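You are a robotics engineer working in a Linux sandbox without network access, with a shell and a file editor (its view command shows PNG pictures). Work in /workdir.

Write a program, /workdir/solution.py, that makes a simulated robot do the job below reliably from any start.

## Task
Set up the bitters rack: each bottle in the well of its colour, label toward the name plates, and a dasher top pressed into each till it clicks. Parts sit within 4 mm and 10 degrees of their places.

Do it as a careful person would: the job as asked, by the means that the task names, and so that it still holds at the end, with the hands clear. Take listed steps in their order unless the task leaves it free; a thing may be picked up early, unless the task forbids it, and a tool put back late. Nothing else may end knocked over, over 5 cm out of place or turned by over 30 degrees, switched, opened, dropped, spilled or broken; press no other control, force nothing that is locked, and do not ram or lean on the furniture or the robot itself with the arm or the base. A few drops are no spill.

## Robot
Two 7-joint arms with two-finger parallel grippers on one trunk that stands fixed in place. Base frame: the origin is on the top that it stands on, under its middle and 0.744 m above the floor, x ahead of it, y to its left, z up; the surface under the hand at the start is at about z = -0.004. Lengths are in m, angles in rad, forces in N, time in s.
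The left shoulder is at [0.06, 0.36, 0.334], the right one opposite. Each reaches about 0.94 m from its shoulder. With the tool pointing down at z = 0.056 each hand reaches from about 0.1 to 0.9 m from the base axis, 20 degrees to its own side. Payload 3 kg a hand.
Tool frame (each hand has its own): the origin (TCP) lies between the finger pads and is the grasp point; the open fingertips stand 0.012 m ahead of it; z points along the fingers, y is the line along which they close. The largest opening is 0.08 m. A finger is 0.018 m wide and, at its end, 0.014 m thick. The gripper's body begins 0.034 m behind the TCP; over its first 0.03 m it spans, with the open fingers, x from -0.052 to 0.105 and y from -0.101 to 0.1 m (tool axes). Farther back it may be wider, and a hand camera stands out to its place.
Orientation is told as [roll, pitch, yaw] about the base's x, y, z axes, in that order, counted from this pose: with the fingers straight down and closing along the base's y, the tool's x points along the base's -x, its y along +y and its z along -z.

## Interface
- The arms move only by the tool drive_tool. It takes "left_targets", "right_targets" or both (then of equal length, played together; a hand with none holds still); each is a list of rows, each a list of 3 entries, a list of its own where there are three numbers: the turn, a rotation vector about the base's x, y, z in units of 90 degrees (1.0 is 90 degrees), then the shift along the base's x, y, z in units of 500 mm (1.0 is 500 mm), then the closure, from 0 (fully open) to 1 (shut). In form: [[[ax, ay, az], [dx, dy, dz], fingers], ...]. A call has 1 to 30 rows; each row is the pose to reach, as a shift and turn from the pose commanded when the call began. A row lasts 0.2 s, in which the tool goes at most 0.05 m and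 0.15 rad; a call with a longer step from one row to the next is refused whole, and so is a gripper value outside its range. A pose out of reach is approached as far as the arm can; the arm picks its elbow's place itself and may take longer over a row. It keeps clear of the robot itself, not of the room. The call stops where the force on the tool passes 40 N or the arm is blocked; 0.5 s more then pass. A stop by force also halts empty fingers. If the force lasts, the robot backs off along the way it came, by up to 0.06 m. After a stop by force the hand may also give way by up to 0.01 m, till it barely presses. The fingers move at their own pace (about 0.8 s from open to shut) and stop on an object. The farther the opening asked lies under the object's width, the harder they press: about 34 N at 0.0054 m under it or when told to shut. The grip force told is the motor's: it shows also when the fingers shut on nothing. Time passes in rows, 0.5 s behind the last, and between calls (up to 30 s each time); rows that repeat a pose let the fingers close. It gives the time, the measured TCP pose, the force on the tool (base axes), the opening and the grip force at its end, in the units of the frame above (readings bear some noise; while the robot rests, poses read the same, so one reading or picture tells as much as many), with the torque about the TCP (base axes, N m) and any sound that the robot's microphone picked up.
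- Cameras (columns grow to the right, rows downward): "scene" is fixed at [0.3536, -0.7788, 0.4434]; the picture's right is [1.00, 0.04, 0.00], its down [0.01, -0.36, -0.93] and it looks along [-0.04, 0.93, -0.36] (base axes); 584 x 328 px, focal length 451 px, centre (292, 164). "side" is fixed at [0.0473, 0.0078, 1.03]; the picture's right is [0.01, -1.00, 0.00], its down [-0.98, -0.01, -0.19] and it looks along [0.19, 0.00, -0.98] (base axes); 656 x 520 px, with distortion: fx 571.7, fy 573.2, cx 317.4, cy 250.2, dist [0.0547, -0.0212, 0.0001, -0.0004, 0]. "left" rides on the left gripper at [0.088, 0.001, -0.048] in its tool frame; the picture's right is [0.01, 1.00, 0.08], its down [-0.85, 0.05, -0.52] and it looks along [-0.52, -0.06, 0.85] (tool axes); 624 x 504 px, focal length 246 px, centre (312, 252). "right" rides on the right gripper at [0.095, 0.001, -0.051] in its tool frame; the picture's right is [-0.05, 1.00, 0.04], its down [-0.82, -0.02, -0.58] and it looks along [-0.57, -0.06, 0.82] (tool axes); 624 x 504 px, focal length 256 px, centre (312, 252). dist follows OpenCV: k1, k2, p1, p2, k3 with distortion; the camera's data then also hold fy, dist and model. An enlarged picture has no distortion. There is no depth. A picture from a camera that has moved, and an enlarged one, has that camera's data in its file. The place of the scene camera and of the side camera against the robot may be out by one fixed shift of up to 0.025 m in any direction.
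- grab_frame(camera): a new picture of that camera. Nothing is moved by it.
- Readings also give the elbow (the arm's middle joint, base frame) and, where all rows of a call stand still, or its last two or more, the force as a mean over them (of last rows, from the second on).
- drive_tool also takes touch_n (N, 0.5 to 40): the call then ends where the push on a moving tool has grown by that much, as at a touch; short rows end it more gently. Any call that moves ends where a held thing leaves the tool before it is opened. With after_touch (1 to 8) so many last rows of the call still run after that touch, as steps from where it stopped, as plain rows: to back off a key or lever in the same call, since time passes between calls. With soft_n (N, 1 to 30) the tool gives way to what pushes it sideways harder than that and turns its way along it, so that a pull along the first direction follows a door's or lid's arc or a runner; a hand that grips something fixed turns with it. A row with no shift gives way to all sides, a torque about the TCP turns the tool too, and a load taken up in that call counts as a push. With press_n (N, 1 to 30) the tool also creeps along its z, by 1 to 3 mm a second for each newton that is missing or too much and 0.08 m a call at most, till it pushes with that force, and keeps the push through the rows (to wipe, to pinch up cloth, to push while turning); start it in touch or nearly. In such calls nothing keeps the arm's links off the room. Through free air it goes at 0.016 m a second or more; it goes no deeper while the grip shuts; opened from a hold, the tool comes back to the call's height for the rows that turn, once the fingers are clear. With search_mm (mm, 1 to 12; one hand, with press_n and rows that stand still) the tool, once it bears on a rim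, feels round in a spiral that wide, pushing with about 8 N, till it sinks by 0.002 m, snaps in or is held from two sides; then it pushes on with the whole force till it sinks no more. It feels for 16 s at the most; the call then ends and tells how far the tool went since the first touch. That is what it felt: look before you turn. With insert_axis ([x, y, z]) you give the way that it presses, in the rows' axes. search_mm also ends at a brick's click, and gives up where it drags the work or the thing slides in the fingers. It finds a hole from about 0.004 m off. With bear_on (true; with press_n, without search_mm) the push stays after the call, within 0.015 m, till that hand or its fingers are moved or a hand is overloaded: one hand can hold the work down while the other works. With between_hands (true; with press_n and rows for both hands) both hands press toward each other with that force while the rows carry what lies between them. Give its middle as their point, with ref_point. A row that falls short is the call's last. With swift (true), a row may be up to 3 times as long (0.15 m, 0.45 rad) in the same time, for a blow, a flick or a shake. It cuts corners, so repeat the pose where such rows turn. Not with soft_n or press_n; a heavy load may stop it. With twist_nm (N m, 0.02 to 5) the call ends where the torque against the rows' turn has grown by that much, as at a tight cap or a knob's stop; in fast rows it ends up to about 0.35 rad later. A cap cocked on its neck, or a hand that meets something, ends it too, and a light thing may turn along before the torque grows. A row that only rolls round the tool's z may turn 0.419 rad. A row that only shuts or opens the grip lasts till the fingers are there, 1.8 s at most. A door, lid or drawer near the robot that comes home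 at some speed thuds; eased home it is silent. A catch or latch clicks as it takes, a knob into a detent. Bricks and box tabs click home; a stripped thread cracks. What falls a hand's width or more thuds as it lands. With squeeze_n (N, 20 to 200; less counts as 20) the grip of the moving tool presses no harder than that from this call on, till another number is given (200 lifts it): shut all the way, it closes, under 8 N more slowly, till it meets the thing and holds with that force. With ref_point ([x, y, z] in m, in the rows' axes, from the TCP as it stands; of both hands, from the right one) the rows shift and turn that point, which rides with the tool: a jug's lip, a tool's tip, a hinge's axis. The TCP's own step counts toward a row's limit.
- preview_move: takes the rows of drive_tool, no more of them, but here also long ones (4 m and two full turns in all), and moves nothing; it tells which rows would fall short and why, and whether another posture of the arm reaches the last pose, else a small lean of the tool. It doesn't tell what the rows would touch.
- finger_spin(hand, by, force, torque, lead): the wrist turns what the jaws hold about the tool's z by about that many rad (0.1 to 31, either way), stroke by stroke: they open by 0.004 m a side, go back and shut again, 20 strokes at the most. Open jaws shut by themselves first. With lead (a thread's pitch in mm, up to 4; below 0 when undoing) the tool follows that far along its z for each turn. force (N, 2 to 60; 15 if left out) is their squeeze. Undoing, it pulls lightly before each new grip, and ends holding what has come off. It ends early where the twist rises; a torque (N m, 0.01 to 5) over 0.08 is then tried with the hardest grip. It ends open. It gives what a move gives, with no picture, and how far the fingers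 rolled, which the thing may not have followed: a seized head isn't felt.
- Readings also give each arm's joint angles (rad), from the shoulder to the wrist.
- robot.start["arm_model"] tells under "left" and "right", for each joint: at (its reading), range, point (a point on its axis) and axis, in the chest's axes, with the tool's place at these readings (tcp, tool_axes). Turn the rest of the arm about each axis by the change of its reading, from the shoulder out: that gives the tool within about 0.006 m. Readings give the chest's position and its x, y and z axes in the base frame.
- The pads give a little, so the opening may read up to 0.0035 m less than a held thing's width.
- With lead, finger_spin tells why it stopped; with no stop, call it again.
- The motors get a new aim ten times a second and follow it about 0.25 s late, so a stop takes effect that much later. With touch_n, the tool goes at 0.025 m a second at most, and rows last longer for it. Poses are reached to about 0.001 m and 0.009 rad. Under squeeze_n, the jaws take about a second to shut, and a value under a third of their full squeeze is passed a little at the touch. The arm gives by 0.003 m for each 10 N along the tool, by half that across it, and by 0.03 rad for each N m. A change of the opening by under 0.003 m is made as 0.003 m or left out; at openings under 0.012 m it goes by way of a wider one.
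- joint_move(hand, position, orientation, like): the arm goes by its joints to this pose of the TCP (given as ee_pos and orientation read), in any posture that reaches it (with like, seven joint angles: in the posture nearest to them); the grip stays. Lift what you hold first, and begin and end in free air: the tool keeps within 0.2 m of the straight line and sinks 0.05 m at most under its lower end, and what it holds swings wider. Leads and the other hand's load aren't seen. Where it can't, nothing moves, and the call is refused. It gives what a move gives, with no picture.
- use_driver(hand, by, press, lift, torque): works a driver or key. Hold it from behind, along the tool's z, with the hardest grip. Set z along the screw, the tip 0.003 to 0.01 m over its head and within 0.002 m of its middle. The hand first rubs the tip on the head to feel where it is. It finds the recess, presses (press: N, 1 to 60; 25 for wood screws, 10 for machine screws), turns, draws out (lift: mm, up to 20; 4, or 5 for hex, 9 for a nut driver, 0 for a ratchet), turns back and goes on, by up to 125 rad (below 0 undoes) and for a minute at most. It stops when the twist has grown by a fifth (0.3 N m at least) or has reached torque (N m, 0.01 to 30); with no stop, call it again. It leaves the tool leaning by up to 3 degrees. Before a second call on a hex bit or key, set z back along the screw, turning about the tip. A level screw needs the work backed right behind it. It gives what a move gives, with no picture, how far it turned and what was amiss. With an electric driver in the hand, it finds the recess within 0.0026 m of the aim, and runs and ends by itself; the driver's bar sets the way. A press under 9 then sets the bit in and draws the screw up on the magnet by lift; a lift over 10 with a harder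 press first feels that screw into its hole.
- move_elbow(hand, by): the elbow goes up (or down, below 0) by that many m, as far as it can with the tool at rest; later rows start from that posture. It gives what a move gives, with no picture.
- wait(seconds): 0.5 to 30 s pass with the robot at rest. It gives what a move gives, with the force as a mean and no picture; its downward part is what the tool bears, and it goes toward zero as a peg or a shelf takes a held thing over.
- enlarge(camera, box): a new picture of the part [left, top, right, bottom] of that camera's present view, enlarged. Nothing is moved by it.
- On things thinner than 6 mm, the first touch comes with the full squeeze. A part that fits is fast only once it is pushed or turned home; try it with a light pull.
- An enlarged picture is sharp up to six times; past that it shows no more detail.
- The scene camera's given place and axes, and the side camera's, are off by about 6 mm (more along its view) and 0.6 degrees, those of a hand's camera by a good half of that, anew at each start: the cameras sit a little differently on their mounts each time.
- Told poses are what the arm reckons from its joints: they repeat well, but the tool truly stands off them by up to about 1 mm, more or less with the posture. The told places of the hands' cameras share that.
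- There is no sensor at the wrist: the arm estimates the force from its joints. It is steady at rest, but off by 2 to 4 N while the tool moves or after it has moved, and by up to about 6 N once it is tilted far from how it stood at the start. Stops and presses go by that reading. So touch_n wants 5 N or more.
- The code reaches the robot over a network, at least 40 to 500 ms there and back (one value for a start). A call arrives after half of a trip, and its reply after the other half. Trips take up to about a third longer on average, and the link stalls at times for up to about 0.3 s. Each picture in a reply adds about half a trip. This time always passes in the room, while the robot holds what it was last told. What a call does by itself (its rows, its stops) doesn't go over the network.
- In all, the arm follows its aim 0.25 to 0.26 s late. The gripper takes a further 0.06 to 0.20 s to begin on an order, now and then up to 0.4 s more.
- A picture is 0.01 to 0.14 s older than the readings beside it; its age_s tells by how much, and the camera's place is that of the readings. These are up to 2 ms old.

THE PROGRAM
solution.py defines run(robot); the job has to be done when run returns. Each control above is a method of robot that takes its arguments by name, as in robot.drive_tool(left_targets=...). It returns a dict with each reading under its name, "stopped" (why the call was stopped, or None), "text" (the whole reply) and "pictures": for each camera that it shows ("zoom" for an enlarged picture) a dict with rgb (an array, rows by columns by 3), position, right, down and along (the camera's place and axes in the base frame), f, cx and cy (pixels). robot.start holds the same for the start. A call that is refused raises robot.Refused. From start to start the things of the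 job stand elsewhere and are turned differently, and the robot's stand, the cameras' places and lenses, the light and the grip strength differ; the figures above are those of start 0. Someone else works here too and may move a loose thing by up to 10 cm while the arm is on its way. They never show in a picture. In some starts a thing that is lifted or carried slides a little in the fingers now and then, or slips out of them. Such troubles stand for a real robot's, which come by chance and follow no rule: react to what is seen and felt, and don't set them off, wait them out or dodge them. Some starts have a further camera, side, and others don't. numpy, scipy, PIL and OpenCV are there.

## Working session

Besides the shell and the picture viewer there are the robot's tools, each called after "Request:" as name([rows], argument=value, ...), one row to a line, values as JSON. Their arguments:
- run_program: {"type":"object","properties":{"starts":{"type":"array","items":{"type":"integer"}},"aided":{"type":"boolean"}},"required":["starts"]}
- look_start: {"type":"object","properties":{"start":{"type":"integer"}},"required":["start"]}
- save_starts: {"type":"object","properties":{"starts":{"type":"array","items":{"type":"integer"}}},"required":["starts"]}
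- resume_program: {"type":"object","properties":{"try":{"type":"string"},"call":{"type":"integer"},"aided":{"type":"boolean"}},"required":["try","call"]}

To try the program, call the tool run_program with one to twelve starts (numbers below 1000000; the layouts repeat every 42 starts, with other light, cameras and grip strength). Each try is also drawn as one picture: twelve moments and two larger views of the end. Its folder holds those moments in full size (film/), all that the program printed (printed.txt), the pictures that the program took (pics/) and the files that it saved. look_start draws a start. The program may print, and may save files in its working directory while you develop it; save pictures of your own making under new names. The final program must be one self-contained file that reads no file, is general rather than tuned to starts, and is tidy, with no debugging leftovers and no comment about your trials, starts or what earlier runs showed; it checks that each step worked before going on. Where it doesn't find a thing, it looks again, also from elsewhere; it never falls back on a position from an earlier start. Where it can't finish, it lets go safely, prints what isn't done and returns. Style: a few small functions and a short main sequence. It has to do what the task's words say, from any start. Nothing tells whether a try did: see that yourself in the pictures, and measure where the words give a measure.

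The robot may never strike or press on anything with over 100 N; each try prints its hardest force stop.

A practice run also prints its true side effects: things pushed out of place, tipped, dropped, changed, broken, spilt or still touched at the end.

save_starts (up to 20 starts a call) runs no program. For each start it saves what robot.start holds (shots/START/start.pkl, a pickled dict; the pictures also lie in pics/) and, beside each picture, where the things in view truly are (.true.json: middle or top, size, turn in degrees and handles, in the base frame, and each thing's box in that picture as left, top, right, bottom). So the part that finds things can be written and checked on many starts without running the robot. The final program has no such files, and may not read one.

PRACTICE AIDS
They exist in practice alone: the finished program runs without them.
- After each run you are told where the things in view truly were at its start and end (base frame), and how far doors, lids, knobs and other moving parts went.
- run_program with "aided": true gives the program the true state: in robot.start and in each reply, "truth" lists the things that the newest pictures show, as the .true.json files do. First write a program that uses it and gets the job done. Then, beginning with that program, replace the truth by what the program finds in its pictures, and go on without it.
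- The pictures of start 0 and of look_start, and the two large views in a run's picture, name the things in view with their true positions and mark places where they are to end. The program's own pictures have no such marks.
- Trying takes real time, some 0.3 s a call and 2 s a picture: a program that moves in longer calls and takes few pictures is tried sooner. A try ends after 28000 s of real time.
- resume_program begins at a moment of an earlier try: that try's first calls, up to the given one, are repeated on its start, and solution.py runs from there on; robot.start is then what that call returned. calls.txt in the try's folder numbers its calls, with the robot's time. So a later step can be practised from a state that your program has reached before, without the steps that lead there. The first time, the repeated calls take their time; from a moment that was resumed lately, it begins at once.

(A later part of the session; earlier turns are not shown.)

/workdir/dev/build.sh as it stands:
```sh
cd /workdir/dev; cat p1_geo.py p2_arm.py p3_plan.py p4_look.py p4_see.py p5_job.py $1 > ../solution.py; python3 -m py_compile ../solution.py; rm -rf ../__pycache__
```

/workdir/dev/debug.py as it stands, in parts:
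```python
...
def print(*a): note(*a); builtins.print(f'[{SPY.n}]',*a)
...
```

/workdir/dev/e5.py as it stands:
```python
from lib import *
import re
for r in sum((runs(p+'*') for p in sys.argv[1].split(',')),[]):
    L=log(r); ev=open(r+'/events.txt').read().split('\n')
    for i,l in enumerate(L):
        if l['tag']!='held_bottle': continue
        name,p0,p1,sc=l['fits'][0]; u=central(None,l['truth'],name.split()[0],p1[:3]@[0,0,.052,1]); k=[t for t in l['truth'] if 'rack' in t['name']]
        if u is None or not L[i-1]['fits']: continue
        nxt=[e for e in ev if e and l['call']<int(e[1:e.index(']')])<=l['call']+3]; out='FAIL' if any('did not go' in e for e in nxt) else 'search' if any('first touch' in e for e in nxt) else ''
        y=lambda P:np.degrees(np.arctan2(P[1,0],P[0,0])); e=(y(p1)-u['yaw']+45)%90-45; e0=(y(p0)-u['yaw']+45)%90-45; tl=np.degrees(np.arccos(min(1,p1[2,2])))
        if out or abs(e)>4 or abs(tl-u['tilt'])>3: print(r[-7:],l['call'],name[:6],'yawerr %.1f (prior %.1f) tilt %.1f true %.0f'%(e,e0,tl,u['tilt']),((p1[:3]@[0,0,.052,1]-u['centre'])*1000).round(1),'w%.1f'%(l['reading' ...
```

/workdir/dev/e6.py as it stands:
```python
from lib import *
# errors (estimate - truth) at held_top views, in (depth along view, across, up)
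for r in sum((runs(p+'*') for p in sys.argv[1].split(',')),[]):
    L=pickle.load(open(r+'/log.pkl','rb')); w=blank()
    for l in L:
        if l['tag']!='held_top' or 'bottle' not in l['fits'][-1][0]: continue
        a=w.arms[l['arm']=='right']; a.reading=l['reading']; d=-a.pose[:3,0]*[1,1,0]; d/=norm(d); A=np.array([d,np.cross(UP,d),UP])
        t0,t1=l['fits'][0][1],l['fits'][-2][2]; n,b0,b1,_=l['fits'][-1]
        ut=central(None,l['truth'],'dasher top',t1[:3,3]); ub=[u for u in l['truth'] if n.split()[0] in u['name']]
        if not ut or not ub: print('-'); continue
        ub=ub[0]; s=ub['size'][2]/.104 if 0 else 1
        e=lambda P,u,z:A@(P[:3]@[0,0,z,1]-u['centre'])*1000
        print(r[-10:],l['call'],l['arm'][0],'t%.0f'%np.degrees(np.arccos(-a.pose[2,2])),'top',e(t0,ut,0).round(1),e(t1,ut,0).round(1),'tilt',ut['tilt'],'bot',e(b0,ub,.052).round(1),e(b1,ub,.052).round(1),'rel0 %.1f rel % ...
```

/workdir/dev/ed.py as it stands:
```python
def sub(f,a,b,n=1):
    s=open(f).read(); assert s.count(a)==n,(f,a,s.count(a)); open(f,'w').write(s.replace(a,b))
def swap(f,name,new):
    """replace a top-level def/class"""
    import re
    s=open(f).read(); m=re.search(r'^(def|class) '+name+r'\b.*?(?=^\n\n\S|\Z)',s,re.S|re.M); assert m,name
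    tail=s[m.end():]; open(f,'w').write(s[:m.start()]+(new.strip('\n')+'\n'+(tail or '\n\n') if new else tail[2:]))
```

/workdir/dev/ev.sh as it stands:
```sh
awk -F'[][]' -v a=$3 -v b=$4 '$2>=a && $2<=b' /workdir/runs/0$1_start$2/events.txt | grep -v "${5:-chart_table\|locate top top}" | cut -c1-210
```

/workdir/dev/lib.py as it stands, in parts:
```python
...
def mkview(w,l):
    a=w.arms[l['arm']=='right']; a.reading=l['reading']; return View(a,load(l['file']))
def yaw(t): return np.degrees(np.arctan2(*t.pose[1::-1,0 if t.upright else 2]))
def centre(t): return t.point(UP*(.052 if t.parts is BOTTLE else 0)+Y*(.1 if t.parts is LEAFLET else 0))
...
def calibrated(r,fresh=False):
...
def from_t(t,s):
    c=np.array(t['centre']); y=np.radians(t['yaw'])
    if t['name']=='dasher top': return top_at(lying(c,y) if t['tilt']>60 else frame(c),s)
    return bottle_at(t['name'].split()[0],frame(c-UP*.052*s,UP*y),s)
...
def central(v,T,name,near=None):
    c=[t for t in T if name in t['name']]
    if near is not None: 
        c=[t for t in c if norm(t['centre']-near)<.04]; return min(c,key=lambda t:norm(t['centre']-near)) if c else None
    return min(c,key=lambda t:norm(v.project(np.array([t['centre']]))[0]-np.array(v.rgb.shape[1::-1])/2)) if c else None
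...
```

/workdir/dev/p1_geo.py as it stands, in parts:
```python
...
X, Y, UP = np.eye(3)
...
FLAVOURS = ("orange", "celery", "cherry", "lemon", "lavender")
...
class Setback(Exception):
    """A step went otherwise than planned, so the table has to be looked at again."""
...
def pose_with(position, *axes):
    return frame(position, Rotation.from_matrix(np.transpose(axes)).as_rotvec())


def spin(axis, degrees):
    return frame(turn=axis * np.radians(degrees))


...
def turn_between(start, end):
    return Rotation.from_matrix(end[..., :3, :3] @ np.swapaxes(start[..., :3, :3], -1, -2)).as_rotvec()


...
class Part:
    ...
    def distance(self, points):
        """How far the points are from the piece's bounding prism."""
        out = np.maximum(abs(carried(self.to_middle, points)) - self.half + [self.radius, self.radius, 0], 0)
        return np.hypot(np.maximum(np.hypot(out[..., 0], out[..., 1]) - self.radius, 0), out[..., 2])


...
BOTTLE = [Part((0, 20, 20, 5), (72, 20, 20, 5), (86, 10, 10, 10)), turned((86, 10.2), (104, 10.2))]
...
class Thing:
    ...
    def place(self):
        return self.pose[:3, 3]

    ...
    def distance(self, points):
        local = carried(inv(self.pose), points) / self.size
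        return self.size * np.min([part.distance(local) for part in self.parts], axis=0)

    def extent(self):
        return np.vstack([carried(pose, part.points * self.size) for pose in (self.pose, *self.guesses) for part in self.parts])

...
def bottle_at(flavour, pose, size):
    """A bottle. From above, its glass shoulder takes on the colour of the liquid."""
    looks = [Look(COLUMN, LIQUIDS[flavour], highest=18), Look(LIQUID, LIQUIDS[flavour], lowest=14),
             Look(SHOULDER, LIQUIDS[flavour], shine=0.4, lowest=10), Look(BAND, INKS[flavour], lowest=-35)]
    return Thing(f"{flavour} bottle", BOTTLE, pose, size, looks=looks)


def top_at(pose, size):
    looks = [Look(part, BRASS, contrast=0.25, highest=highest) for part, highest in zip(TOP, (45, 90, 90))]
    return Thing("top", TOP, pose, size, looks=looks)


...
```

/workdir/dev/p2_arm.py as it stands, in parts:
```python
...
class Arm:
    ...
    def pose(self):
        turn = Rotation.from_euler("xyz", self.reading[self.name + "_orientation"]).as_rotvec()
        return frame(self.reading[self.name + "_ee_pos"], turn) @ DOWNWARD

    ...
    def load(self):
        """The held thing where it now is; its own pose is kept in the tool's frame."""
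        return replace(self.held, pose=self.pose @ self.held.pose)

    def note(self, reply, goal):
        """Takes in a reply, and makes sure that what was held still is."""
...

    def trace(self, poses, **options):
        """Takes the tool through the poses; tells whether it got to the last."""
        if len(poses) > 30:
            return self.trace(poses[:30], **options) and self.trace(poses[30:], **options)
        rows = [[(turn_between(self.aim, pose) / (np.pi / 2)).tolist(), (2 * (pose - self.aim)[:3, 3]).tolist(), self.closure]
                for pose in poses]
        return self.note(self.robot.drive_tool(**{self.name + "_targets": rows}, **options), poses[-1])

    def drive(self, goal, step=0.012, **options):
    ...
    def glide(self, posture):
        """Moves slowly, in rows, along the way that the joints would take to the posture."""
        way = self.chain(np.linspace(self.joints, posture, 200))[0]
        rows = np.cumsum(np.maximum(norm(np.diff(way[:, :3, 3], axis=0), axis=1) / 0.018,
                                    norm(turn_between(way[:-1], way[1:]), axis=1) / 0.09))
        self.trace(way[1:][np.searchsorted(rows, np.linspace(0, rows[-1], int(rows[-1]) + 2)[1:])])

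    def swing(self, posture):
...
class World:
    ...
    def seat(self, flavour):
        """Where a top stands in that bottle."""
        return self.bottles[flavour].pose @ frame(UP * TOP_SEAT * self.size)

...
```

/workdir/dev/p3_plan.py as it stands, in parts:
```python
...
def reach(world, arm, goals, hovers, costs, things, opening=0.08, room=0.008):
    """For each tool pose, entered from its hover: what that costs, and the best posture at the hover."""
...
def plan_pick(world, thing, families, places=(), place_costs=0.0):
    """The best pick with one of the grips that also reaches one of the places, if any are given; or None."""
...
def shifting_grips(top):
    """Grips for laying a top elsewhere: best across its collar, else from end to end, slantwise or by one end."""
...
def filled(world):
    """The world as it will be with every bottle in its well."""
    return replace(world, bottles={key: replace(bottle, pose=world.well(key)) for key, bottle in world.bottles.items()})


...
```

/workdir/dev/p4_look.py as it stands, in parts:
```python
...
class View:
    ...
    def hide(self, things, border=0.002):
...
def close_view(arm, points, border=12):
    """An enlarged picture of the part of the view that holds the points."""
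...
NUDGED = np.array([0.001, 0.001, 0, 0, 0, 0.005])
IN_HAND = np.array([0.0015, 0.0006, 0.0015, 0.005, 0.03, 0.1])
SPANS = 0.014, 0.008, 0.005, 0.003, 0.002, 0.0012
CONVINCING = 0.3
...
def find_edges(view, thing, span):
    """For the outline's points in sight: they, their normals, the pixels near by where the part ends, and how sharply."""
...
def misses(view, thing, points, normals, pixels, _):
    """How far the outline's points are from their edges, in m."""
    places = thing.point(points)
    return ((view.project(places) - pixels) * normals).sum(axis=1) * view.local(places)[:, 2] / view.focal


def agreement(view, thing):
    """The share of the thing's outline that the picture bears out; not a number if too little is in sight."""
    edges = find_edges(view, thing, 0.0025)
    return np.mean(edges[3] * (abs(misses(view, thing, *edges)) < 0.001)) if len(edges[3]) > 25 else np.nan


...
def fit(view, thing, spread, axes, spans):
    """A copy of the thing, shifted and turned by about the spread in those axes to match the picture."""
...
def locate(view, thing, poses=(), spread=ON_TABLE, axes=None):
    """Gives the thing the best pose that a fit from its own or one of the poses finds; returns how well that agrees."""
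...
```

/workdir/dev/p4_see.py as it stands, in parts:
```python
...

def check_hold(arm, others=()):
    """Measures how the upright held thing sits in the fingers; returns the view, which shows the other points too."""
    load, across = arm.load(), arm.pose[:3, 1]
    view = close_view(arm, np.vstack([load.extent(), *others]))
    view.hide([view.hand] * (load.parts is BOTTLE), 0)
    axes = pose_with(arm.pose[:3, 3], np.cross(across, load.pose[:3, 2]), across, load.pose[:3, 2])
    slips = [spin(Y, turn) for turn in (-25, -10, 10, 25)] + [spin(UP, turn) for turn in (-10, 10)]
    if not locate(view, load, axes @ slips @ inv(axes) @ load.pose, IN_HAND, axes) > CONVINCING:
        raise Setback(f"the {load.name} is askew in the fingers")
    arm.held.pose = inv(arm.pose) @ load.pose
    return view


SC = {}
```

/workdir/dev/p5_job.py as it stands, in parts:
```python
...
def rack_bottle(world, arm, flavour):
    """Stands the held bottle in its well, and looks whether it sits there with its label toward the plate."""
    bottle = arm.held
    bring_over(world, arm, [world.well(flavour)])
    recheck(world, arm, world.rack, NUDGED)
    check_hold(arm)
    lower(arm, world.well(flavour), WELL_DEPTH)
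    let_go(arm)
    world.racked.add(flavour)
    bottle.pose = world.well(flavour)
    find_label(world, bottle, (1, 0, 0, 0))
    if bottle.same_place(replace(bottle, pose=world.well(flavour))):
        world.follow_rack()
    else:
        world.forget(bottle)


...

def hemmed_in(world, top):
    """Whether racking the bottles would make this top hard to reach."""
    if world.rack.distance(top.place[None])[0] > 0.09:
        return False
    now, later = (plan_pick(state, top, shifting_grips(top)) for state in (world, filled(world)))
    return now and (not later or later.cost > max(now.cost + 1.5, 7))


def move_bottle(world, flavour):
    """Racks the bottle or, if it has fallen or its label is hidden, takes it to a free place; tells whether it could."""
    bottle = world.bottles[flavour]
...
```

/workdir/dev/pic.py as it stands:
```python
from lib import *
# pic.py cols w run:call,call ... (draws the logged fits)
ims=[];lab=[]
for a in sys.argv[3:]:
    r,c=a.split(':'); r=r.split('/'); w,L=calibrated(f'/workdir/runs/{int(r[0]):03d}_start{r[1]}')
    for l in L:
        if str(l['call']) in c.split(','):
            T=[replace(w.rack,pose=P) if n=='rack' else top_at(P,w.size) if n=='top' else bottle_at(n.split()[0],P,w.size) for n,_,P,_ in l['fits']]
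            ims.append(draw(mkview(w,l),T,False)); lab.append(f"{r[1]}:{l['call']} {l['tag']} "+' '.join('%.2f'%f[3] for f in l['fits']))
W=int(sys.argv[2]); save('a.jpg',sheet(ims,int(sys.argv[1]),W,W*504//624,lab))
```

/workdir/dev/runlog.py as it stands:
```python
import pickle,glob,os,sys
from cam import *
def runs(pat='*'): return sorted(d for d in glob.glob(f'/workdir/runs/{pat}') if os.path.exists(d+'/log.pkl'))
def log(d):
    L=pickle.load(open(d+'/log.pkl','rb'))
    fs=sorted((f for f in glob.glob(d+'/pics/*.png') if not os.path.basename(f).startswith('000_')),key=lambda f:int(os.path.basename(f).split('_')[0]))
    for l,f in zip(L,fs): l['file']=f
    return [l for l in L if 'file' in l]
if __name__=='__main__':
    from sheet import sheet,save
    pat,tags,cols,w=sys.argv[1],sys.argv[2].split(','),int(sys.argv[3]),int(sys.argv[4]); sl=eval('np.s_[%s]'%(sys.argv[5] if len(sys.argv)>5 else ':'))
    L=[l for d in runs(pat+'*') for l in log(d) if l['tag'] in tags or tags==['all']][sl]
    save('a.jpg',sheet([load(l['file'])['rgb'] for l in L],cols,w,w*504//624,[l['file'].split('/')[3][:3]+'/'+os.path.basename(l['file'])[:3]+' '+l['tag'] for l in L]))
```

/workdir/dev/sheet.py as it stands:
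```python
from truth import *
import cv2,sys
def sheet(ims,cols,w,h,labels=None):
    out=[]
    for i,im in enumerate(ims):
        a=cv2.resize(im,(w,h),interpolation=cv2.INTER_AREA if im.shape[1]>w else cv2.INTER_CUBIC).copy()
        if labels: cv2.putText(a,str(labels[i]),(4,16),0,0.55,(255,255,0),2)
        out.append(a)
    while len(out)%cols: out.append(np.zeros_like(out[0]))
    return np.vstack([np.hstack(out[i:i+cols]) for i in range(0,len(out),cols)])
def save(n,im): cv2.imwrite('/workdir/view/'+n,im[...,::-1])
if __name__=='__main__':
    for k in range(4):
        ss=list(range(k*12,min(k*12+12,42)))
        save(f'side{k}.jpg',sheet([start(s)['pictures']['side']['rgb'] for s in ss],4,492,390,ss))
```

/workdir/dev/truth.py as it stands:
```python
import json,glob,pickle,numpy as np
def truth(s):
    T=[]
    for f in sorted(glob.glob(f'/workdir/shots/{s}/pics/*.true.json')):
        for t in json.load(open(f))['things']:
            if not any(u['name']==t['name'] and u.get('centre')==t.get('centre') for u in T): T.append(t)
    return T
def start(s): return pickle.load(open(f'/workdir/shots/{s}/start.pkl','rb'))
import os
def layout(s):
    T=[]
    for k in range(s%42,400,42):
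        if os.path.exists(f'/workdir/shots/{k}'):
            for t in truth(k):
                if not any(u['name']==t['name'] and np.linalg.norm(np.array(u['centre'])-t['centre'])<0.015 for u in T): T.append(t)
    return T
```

```bash
cd /workdir/dev; mkdir -p v020; cp p?_*.py v020/; sh ev.sh 20 13 146 156; sh ev.sh 20 13 290 316; echo; sh ev.sh 20 14 208 228; sh ev.sh 20 14 441 475;  echo; sh ev.sh 20 16 148 158; echo; sh ev.sh 20 17 30 42;  sh ev.sh 20 17 94 114; grep -c "glide off" ../runs/020*/events.txt; grep -h "glide off" ../runs/020*/events.txt | cut -c1-150 | head -12
```

```text
[148] locate bottle cherry bottle 0.85 [0.2 3.  0. ] [ 0.   0.  55.5]
[148] plan cherry bottle [ 0.044 -0.209  0.   ] left [ 0.92  0.38  0.59  2.44 -0.27 -0.1  -0.21]
[152] REFUSED joint_move it found no way there; nothing moved [ 0.92  0.38  0.59  2.44 -0.27 -0.1  -0.21] [0.115, 0.042, 0.44, 2.276, -0.108, 0.934, -0.328]
[154] ! drive_tool left stopped in row 3 (left hand): the arm was blocked (arm near the robot's body); the command {}
[154] glide off 0.19 0.015 [ 0.92  0.38  0.59  2.44 -0.27 -0.1  -0.21] [ 0.87  0.38  0.58  2.43 -0.46 -0.07 -0.05]
[154] Setback: the left arm fell short of its goal.
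[290] locate re_top top 0.78 [0.5 0.  0. ] [0.  0.  1.3]
[294] fetch top l c5.3 w20.5 tilt 45
[305] locate held_top top 0.82 [-0.1  0.5  1.1] [-4.2  8.1  0.3]
[305] locate held_top cherry bottle 0.84 [ 0.6 -1.4 -0.2] [-0. -0. -0.]
[308] ! drive_tool left  {'ince the first touch': [0.0007, 0.0, 0.0]}
[308] Setback: the top did not go down all the way.
[315] ! drive_tool left stopped in row 6 (left hand): the held thing left the tool; the commanded pose is now the  {'heard': 'thud'}
[315] Setback: the top left the fingers.

[209] locate bottle lavender bottle 0.74 [ 3.2 -3.4  0. ] [ 0.   0.  -3.5]
[211] locate bottle lavender bottle 0.71 [-0.3 -1.1  0. ] [0.  0.  0.3]
[211] plan lavender bottle [ 0.399  0.367 -0.004] left [-0.04 -0.13 -0.02  2.75  0.15  0.77 -2.85]
[215] locate re_bottle lavender bottle 0.57 [0.4 0.  0. ] [ 0.   0.  -0.3]
[219] fetch lavend l c2.1 w20.0 tilt 15
[223] locate put_rack rack 1.00 [ 0.1 -0.7  0. ] [ 0.  0. -0.]
[224] locate held_bottle lavender bottle 0.58 [ 0.8 -1.  -0.1] [-0.8 -0.6  6.4]
[227] ! drive_tool left  {'ince the first touch': [-0.0021, 0.0054, -0.0012]}
[227] Setback: the lavender bottle did not go down all the way.
[441] locate press_top top 0.78 [-0.7  0.7  0. ] [0. 0. 0.]
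[441] press_top lavender
[441] Setback: no further top is in sight and within reach.
[460] plan top [0.29  0.068 0.007] right [ 0.82  0.45  0.39  2.33 -1.18  0.76 -0.62]
[467] locate re_top top 0.84 [-0.8  0.5  0. ] [0.  0.  0.3]
[471] fetch top r c18.0 w26.0 tilt 30

[148] locate bottle lemon bottle 0.78 [3.  1.5 0. ] [ 0.   0.  17.5]
[150] locate bottle lemon bottle 0.80 [-0.4 -0.7  0. ] [0.  0.  0.2]
[154] locate bottle lemon bottle 0.83 [-0.4  0.7  0. ] [ 0.   0.  -0.4]
[156] REFUSED joint_move it found no way there; nothing moved [ 0.13  0.41  1.6   2.34 -0.79  1.21 -2.63] [0.37, -0.051, 0.874, 2.292, -0.072, 1.478, -1.593]
[157] ! drive_tool left  {'s far as the arm can': "row 19 (row 19: the arm would meet the robot's body; short by 0.005 m and 0.035 rad)"}
[157] glide off 0.19 0.038 [ 0.13  0.41  1.6   2.34 -0.79  1.21 -2.63] [ 0.16  0.4   1.5   2.33 -0.73  1.29 -2.44]
[157] Setback: the left arm fell short of its goal.

[39] REFUSED joint_move it found no way there; nothing moved [ 0.96  0.9   0.61  1.1  -0.88  1.82 -1.02] [0.428, 0.88, 0.932, 1.482, -0.552, 1.436, -0.422]
[40] ! drive_tool left  {'s far as the arm can': 'row 9 (row 9: the arm would meet the other arm; short by 0.011 m and 0.07 rad)'}
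[40] glide off 0.17 0.024 [ 0.96  0.9   0.61  1.1  -0.88  1.82 -1.02] [ 0.79  0.94  0.79  1.18 -0.89  1.78 -0.87]
[40] Setback: the left arm fell short of its goal.
[96] locate bottle orange bottle 0.78 [ 0.9 -0.1  0. ] [0.  0.  0.7]
[96] plan orange bottle [ 0.241 -0.473 -0.006] right [-0.47 -0.29 -0.03  2.95 -0.11  1.   -0.09]
[100] locate re_bottle orange bottle 0.62 [-0.5 -0.2  0. ] [ 0.   0.  -0.8]
[104] fetch orange r c3.7 w18.9 tilt 30
[109] locate put_rack rack 0.99 [0.1 0.1 0. ] [ 0.   0.  -0.1]
[110] locate held_bottle orange bottle 0.53 [18.2 -3.5  6.5] [ -2.8 -15.7  -1.7]
[113] ! drive_tool right  {'ince the first touch': [0.0007, -0.0021, -0.0013]}
[113] Setback: the orange bottle did not go down all the way.
../runs/020_start13/events.txt:8
../runs/020_start14/events.txt:0
../runs/020_start15/events.txt:2
../runs/020_start16/events.txt:6
../runs/020_start17/events.txt:5
../runs/020_start18/events.txt:4
../runs/020_start19/events.txt:0
../runs/020_start20/events.txt:3
[131] glide off 0.51 0.0 [ 0.6   0.34  0.5   1.79 -0.12  1.23 -1.72] [ 0.18  0.52  1.01  1.77 -0.38  1.29 -1.54]
[154] glide off 0.19 0.015 [ 0.92  0.38  0.59  2.44 -0.27 -0.1  -0.21] [ 0.87  0.38  0.58  2.43 -0.46 -0.07 -0.05]
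[362] glide off 0.59 0.001 [ 0.18  0.38  0.02  2.25  0.13  1.08 -1.89] [ 0.77  0.44 -0.56  2.24  0.38  1.13 -2.09]
[364] glide off 0.77 0.001 [-0.58  0.26  1.01  2.1   0.35  1.35 -1.99] [ 0.14  0.15  0.24  2.08  0.5   1.42 -2.1 ]
[366] glide off 0.92 0.001 [-1.35  0.14  2.    1.94  0.57  1.63 -2.08] [-0.54 -0.1   1.08  1.92  0.73  1.75 -2.21]
[367] glide off 0.93 0.0 [-1.35  0.14  2.    1.94  0.57  1.63 -2.08] [-0.53 -0.1   1.08  1.92  0.73  1.74 -2.21]
[388] glide off 0.65 0.001 [-0.2  -0.28  0.39  2.51  0.56  1.02 -2.91] [ 0.44 -0.27 -0.24  2.52  0.37  0.95 -2.77]
[390] glide off 0.69 0.0 [-0.87 -0.25  1.01  2.41  1.07  1.69 -2.46] [-0.18 -0.14  0.36  2.42  0.98  1.56 -2.4 ]
[246] glide off 0.64 0.001 [ 0.14  0.18  0.75  2.07 -0.07  1.06 -1.19] [ 0.76  0.14  0.11  2.06  0.05  1.06 -1.28]
[248] glide off 0.52 0.001 [-0.55  0.49  1.37  1.84  0.47  0.83 -1.43] [-0.16  0.23  0.85  1.8   0.84  0.99 -1.62]
[157] glide off 0.19 0.038 [ 0.13  0.41  1.6   2.34 -0.79  1.21 -2.63] [ 0.16  0.4   1.5   2.33 -0.73  1.29 -2.44]
[354] glide off 0.41 0.0 [-0.74  0.13  1.13  2.39  0.6   1.11 -0.32] [-1.09  0.5   1.48  2.42  0.2   0.97 -0.01]
```

```bash
cd /workdir/dev; export OMP_NUM_THREADS=1; python3 e5.py 020; python3 e6.py 020 | awk '{print $1,$2,$3,$4,$(NF-1),$NF}' | paste - - - - | column -t | cut -c1-200;  python3 e6.py 020_start13 | head -2; grep -c "first touch" ../runs/020*/events.txt | tr '\n' ' '; python3 pic.py 4 400 20/13:305 20/14:224 20/17:110 20/14:467
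```

```text
start13 208 cherry yawerr -0.6 (prior 0.4) tilt 7.5 true 0 [-2.5  0.8  5.5] w19.2 search
start13 276 lavend yawerr 5.6 (prior 2.2) tilt 0.4 true 1 [-1.5  4.1  0.8] w19.4 search
start14 224 lavend yawerr 6.5 (prior 0.1) tilt 1.1 true 0 [ 1.1 -0.1 -1.3] w20.0 FAIL
start17 110 orange yawerr -2.9 (prior -0.3) tilt 16.0 true 0 [ 4.8 -0.8  6.4] w18.9 FAIL
start18 171 lemon  yawerr 3.8 (prior 1.3) tilt 4.3 true 0 [-0.   1.1 -0.2] w20.1 
20_start13 305 l t45 top [-0.6  0.4 -0.2] [-0.7 -0.   0.9] tilt 1 bot [ 0.2 -2.3  0.6] [ 0.2 -0.8  0.4] rel0 -0.8 rel -1.0 0.8
20_start13 370 l t45 top [-1.1 -0.6  0.7] [-0.7 -0.6  0.7] tilt 1 bot [ 0.6 -1.4  0.6] [0.7 0.2 0.4] rel0 -1.8 rel -1.4 -0.8
../runs/020_start13/events.txt:3 ../runs/020_start14/events.txt:1 ../runs/020_start15/events.txt:0 ../runs/020_start16/events.txt:2 ../runs/020_start17/events.txt:1 ../runs/020_start18/events.txt:0 ../runs/020_start19/events.txt:1 ../runs/020_start20/events.txt:1 bash: column: command not found
```

View /workdir/view/a.jpg

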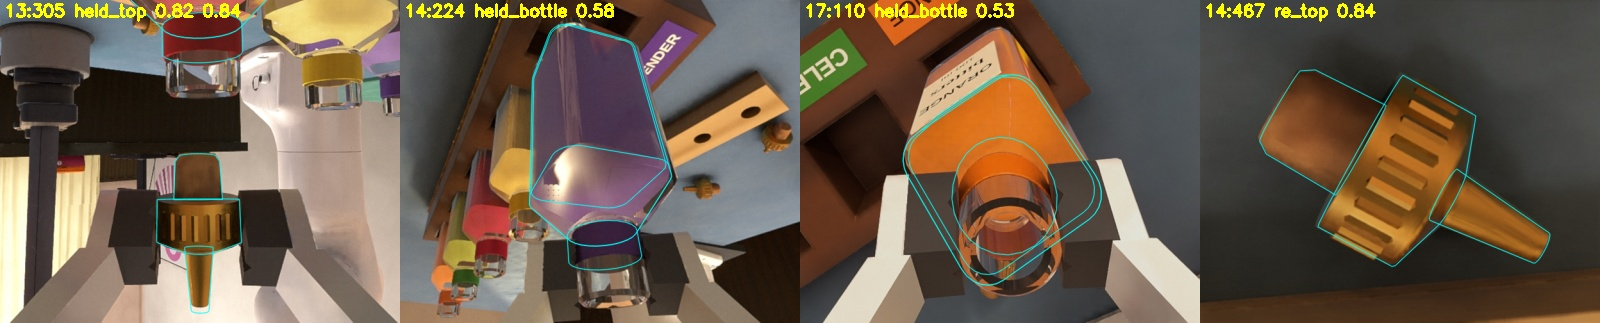

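```bash
cd /workdir/dev; cat > e17.py <<'E'
from lib import *
kind=sys.argv[1]
def fine(view,thing,s):
    e=find_edges(view,thing,.0025); return np.mean(e[3]/(1+(misses(view,thing,*e)/s)**2)) if len(e[3])>25 else 0
R=[]
for r in sum((runs(p+'*') for p in sys.argv[2].split(',')),[]):
    w,L=calibrated(r)
    for l in L:
        if l['tag']!='held_'+kind or not l['fits']: continue
        v=mkview(w,l); a=v.arm; n,t0=l['fits'][0][:2]; B=kind=='bottle'; u=central(None,l['truth'],n.split()[0] if B else 'dasher top',t0[:3]@[0,0,.052*B,1])
        if not u or t0[2,2]<.9: continue
        across=a.pose[:3,1]; axes=pose_with(a.pose[:3,3],np.cross(across,t0[:3,2]),across,t0[:3,2]); v.hide([v.hand]*B,0)
        b=bottle_at(n.split()[0],t0,w.size) if B else top_at(t0,w.size)
        def ev(f): return [(centre(f)-u['centre'])@axes[:3,0]*1000,((yaw(f)-u['yaw']+45)%90-45)*B,np.degrees(np.arccos(min(1,f.pose[2,2])))-u['tilt'],np.nan_to_num(agreement(v,f)),fine(v,f,.0007),fine(v,f,.0004)]
        firm=fit(v,b,np.array([.0007,.0006,.0007,.002,.003,.02] if B else [.0015,.0006,.0015,.002,.003,.02]),axes,SPANS[2:])
        P=[b.pose]+[axes@spin(ax,t)@inv(axes)@b.pose for ax in (Y,UP)[:1+B] for t in (-10,10)]
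        F=[ev(fit(v,replace(b,pose=p),np.array([.0015,.0006,.0015,.005,.05,.1]),axes,SPANS[2:])) for p in P]
        R.append((r[-11:]+' %d'%l['call'],np.degrees(np.arcsin(a.pose[2,0])),u['tilt'],np.array([ev(b),ev(firm)]+F)))
pickle.dump(R,open(f'/tmp/held_{kind}.pkl','wb'))
E
export OMP_NUM_THREADS=1; python3 -c "
from lib import *
for r in runs('020*'): calibrated(r)"; python3 e17.py top 015,018,020 & python3 e17.py bottle 015,018,020; wait; cat > e18.py <<'E'
import pickle,numpy as np
np.set_printoptions(precision=2,suppress=True,linewidth=200)
for kind in ('top','bottle'):
    R=pickle.load(open(f'/tmp/held_{kind}.pkl','rb')); print(kind,len(R))
    for n,t,ut,E in R:
        k=2+E[2:,4].argmax(); d=E[k,3:]-E[1,3:]
        if d[1]>.04 or abs(E[1,1:3]).max()>3.5: print(n,'t%.0f'%t,ut,'firm',E[1,:4].round(1),'loose',k-2,E[k,:3].round(1),'gain',d)
    A=np.array([e[:2,:3] for n,_,_,e in R if '015' not in n]); print(A.mean(0),A.std(0))
E
python3 e18.py
```

```text
top 102
015_start10 286 t-62 11 firm [ -0.6  -0.  -10.8   0.6] loose 0 [ 0.1 -0.  -1.2] gain [0.13 0.13 0.15]
/015_start6 488 t-45 10 firm [-1.2 -0.  -9.9  0.6] loose 2 [-1.  -0.  -0.8] gain [0.19 0.2  0.24]
/018_start5 203 t-62 7 firm [-1.3 -0.  -6.9  0.7] loose 0 [-0.6 -0.  -1. ] gain [0.01 0.07 0.09]
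/018_start9 526 t-45 4 firm [-1.4  0.  -3.9  0.7] loose 2 [-2.2  0.   1.3] gain [-0.01  0.01  0.03]
[[-0.63  0.   -1.05]
 [-0.64  0.   -1.05]] [[1.08 0.   0.97]
 [0.78 0.   0.96]]
bottle 124
/015_start0 73 t30 0 firm [ 0.6 -0.2  0.1  0.6] loose 3 [1.2 0.5 0.4] gain [0.06 0.09 0.11]
/015_start0 159 t-0 0 firm [-2.7  0.8  0.3  0.5] loose 0 [-1.8  2.   1.5] gain [0.07 0.08 0.08]
/015_start0 186 t-0 0 firm [-1.5  2.7  0.3  0.6] loose 3 [-0.7  0.7  1.8] gain [0.03 0.1  0.11]
/015_start1 96 t45 0 firm [-0.2  0.   0.2  0.5] loose 3 [0.5 0.2 2.6] gain [0.26 0.19 0.19]
/015_start1 197 t-15 0 firm [-3.8 -2.6  0.2  0.5] loose 4 [-1.9  0.3  2. ] gain [0.05 0.05 0.07]
015_start11 121 t-15 0 firm [-0.9  1.2  0.3  0.6] loose 3 [-1.6 -1.8  1.6] gain [0.03 0.06 0.09]
015_start11 151 t-15 0 firm [-1.8 -2.7  0.4  0.6] loose 3 [-2.  -2.7  2.1] gain [0.02 0.05 0.07]
015_start11 176 t0 0 firm [-3.1 -2.6  0.1  0.5] loose 0 [-2.3 -1.4  1.4] gain [0.08 0.06 0.07]
015_start12 111 t45 0 firm [ 0.3 -2.4  0.1  0.7] loose 0 [0.4 0.2 0.6] gain [0.03 0.06 0.09]
/015_start2 133 t-30 15 firm [-14.9  12.  -14.7   0.3] loose 3 [-1.6 -1.4  0.3] gain [0.48 0.37 0.31]
/015_start2 517 t-30 3 firm [-5.5 -3.3 -2.8  0.4] loose 4 [-2.   1.2  2.7] gain [0.19 0.21 0.23]
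/015_start2 543 t0 0 firm [-2.7 -4.5  0.1  0.6] loose 0 [-1.2 -1.1  1.4] gain [0.06 0.09 0.11]
/015_start4 284 t-30 0 firm [-3.9  3.8  0.2  0.6] loose 0 [-2.  -1.   2.4] gain [0.1  0.08 0.09]
/015_start4 363 t-0 0 firm [-1.5  0.7  0.1  0.6] loose 3 [-1.5  0.6  1.3] gain [0.06 0.05 0.06]
/015_start5 255 t-30 1 firm [-5.1  4.1 -1.   0.6] loose 4 [-4.6  3.3 -0.1] gain [-0.01  0.01  0.02]
/015_start5 288 t0 0 firm [-3.7 -0.2  0.4  0.6] loose 4 [-2.6  0.6  1.6] gain [0.04 0.07 0.09]
/015_start6 117 t-15 1 firm [-0.2  1.  -0.6  0.7] loose 0 [-0.5  2.3  0.2] gain [0.02 0.05 0.08]
/015_start6 145 t0 0 firm [-0.7 -3.6  0.1  0.6] loose 0 [-1.   1.6  0.8] gain [0.05 0.08 0.11]
/015_start6 172 t-30 2 firm [-4.2  4.8 -1.8  0.6] loose 3 [ 0.4 -2.1 -0. ] gain [0.08 0.05 0.04]
/015_start7 187 t0 0 firm [-3.8 -2.2  0.1  0.6] loose 2 [-2.6 -0.9  1.5] gain [0.09 0.09 0.1 ]
/015_start9 98 t0 0 firm [-0.6 -2.1  0.2  0.7] loose 4 [-0.8  1.   0.6] gain [0.05 0.05 0.08]
/015_start9 148 t30 0 firm [-2.  -5.5  0.2  0.4] loose 0 [-0.8  4.3  0.4] gain [0.16 0.12 0.11]
/015_start9 175 t-0 0 firm [-1.3 -5.7  0.2  0.4] loose 3 [-1.4 -2.   1.8] gain [0.1  0.07 0.07]
/018_start0 256 t-0 0 firm [-0.1  1.   0.3  0.5] loose 3 [-1.3  0.2  2.1] gain [0.05 0.05 0.06]
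018_start12 186 t30 0 firm [-0.4  2.3  0.4  0.6] loose 3 [-0.3 -0.5  1. ] gain [0.02 0.07 0.11]
/018_start5 98 t-15 0 firm [-2.3 -2.6  0.1  0.7] loose 4 [-2.2 -0.1  0.6] gain [0.05 0.04 0.03]
/018_start5 129 t0 0 firm [-1.1  3.7  0.1  0.6] loose 0 [-0.9  1.5  0.7] gain [0.   0.01 0.02]
/018_start5 182 t0 0 firm [-0.6 -0.2  0.1  0.5] loose 3 [-2.  -0.7  1.5] gain [0.05 0.07 0.09]
/018_start9 96 t-0 0 firm [-0.1 -7.1  0.1  0.5] loose 4 [-0.2  0.1  0.4] gain [0.15 0.19 0.23]
/018_start9 504 t45 1 firm [-0.8  4.4 -0.8  0.5] loose 0 [1.  0.4 2.5] gain [0.16 0.18 0.21]
020_start13 208 t45 0 firm [ 2.6 -0.   0.1  0.4] loose 3 [ 1.5 -0.6  4. ] gain [0.32 0.28 0.3 ]
020_start13 276 t-30 1 firm [-4.   2.5 -0.8  0.5] loose 1 [-1.9  3.6  1.3] gain [0.01 0.05 0.06]
020_start14 164 t-30 0 firm [-0.6 -1.2  0.4  0.6] loose 4 [-1.9 -2.7  2.5] gain [0.08 0.08 0.11]
020_start14 283 t15 0 firm [-0.1 -0.5  0.6  0.6] loose 3 [ 0.5 -1.   1.7] gain [0.02 0.07 0.12]
020_start15 182 t0 0 firm [-3.1  0.5  0.3  0.6] loose 3 [-2.8 -1.1  1.4] gain [0.01 0.06 0.07]
020_start17 168 t-30 1 firm [-0.8  0.  -0.9  0.6] loose 1 [-1.   1.   1.4] gain [0.05 0.05 0.06]
020_start18 171 t-30 0 firm [0.7 3.  0.2 0.6] loose 3 [-0.2 -2.6  1.8] gain [0.09 0.06 0.07]
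020_start18 196 t15 0 firm [-0.2 -1.3  0.6  0.7] loose 0 [ 0.2 -0.2  2.1] gain [0.07 0.11 0.15]
020_start20 162 t-0 0 firm [ 0.4 -0.1  0.3  0.6] loose 1 [-0.7  1.2  1.5] gain [0.02 0.05 0.06]
[[-0.07  0.06  0.11]
 [-0.32  0.07  0.16]] [[0.89 2.38 0.27]
 [1.17 1.58 0.3 ]]
```

```bash
cd /workdir/dev; grep -h "REFUSED" ../runs/018*/events.txt ../runs/020*/events.txt | cut -c1-200; grep -h "glide off" ../runs/020*/events.txt | awk '$5>0.004' | wc -l; grep -h "fetch top" ../runs/020*/events.txt | awk '{print $5,$6,$8}' | tr '\n' ';'
```

```text
[240] REFUSED joint_move it found no way there; nothing moved [ 0.42  0.5   1.2   2.38 -0.75  0.72 -2.99] [0.133, 0.075, 0.476, 2.164, -0.316, 1.368, -1.742]
[442] REFUSED joint_move it found no way there; nothing moved [-0.6  -0.65  1.39  2.58 -1.91  0.18 -3.48] [-0.328, -0.319, 0.496, 2.494, -0.81, 0.672, -1.524]
[152] REFUSED joint_move it found no way there; nothing moved [ 0.92  0.38  0.59  2.44 -0.27 -0.1  -0.21] [0.115, 0.042, 0.44, 2.276, -0.108, 0.934, -0.328]
[366] REFUSED joint_move it found no way there; nothing moved [-1.35  0.14  2.    1.94  0.57  1.63 -2.08] [-0.536, -0.105, 1.08, 1.918, 0.733, 1.747, -2.211]
[156] REFUSED joint_move it found no way there; nothing moved [ 0.13  0.41  1.6   2.34 -0.79  1.21 -2.63] [0.37, -0.051, 0.874, 2.292, -0.072, 1.478, -1.593]
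[39] REFUSED joint_move it found no way there; nothing moved [ 0.96  0.9   0.61  1.1  -0.88  1.82 -1.02] [0.428, 0.88, 0.932, 1.482, -0.552, 1.436, -0.422]
3
c12.1 w37.4 10;c5.3 w20.5 45;c6.4 w20.1 45;c7.6 w20.3 28;c7.9 w20.3 28;c13.5 w37.4 20;c6.4 w20.5 45;c22.8 w9.7 22;c6.5 w20.5 45;c13.6 w21.2 10;c4.9 w21.2 45;c7.7 w21.2 28;c8.7 w21.2 28;c13.8 w21.2 20;c5.9 w21.2 45;c18.0 w26.0 30;c6.5 w21.2 45;c6.5 w20.5 45;c7.1 w20.5 45;c7.8 w20.5 37;c9.1 w20.5 28;c12.9 w20.9 45;c6.8 w20.9 37;c5.8 w20.5 45;c8.4 w20.5 37;c9.5 w20.5 28;c11.7 w20.5 18;c6.3 w20.5 45;c18.8 w20.5 25;c7.9 w20.5 45;c15.2 w21.8 10;c5.7 w20.0 45;c6.6 w19.6 45;c6.1 w19.6 45;c11.1 w19.6 28;c17.1 w20.0 18;c7.5 w20.0 45;c7.4 w21.0 28;c8.1 w21.0 45;c12.5 w21.0 0;c5.7 w21.0 45;c12.9 w38.4 18;c5.7 w21.0 45;c16.4 w38.4 0;c7.4 w21.0 45;c6.7 w20.7 45;c10.7 w20.5 28;c11.6 w20.7 20;c5.9 w20.7 45;c12.7 w37.5 20;c6.2 w20.7 45;c13.8 w37.5 10;c15.8 w37.5 0;c5.6 w20.7 45;c6.7 w21.0 45;c7.6 w21.0 45;c7.9 w20.6 45;c12.4 w21.0 30;c5.9 w21.0 45;c16.9 w22.4 20;c6.6 w21.0 45;
```

```bash
cd /workdir/dev; python3 - <<'E'
from ed import *
sub('p4_look.py','''IN_HAND = np.array([0.0015, 0.0006, 0.0015, 0.005, 0.03, 0.1])
''','''HELD = np.array([0.0012, 0.0006, 0.0012, 0.002, 0.003, 0.02])
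SLIPPED = np.array([0.0015, 0.0006, 0.0015, 0.005, 0.05, 0.1])
''')
sub('p4_look.py','''    return np.mean(edges[3] * (abs(misses(view, thing, *edges)) < 0.001)) if''','''    return np.mean(edges[3] / (1 + (misses(view, thing, *edges) / 0.0008) ** 2)) if''')
swap('p4_see.py','check_hold','''
def check_hold(arm, others=()):
    """Measures how the upright held thing sits in the fingers; returns the view, which shows the other points too."""
    firm, slipped, across = arm.load(), arm.load(), arm.pose[:3, 1]
    view = close_view(arm, np.vstack([firm.extent(), *others]))
    view.hide([view.hand] * (firm.parts is BOTTLE), 0)
    axes = pose_with(arm.pose[:3, 3], np.cross(across, firm.pose[:3, 2]), across, firm.pose[:3, 2])
    slips = [axes @ spin(axis, turn) @ inv(axes) @ firm.pose for axis in (Y, UP) for turn in (-11, 11)]
    scores = np.array([locate(view, firm, (), HELD, axes), locate(view, slipped, slips, SLIPPED, axes) - 0.11])
    if not scores.max() > CONVINCING:
        raise Setback(f"the {firm.name} is askew in the fingers")
    arm.held.pose = inv(arm.pose) @ (firm, slipped)[scores.argmax()].pose
    return view
''')
sub('p2_arm.py','''        rows = [[(turn_between(self.aim, pose) / (np.pi / 2)).tolist(), (2 * (pose - self.aim)[:3, 3]).tolist(), self.closure]
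                for pose in poses]
        return self.note(self.robot.drive_tool(**{self.name + "_targets": rows}, **options), poses[-1])
''','''        return self.note(self.robot.drive_tool(**self.rows(poses), **options), poses[-1])
''')
sub('p2_arm.py','''    def trace(self, poses, **options):''','''    def rows(self, poses):
        return {self.name + "_targets": [
            [(turn_between(self.aim, pose) / (np.pi / 2)).tolist(), (2 * (pose - self.aim)[:3, 3]).tolist(), self.closure]
            for pose in poses]}

    def trace(self, poses, **options):''')
sub('p2_arm.py','''        """Moves slowly, in rows, along the way that the joints would take to the posture."""''','''        """Moves slowly, in rows, along the way that the joints would take to the posture, unless these would fall short."""''')
sub('p2_arm.py','''        self.trace(way[1:][np.searchsorted(rows, np.linspace(0, rows[-1], int(rows[-1]) + 2)[1:])])
''','''        way = way[1:][np.searchsorted(rows, np.linspace(0, rows[-1], int(rows[-1]) + 2)[1:])]
        if "short by" not in self.robot.preview_move(**self.rows(way[::-1 - len(way) // 30][::-1]))["text"]:
            self.trace(way)
''')
swap('p5_job.py','hemmed_in','''
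def hemmed_in(world, top):
    """Whether filling the rack would make this top hard to reach."""
    if world.rack.distance(top.place[None])[0] > 0.09:
        return False
    full = filled(world)
    full.tops = {flavour: top_at(full.seat(flavour), world.size) for flavour in FLAVOURS}
    now, later = (plan_pick(state, top, shifting_grips(top)) for state in (world, full))
    return now and (not later or later.cost > max(now.cost + 1.5, 7))
''')
E
tail -5 p4_see.py; sh build.sh debug.py
```

```text
    arm.held.pose = inv(arm.pose) @ (firm, slipped)[scores.argmax()].pose
    return view


SC = {}
```

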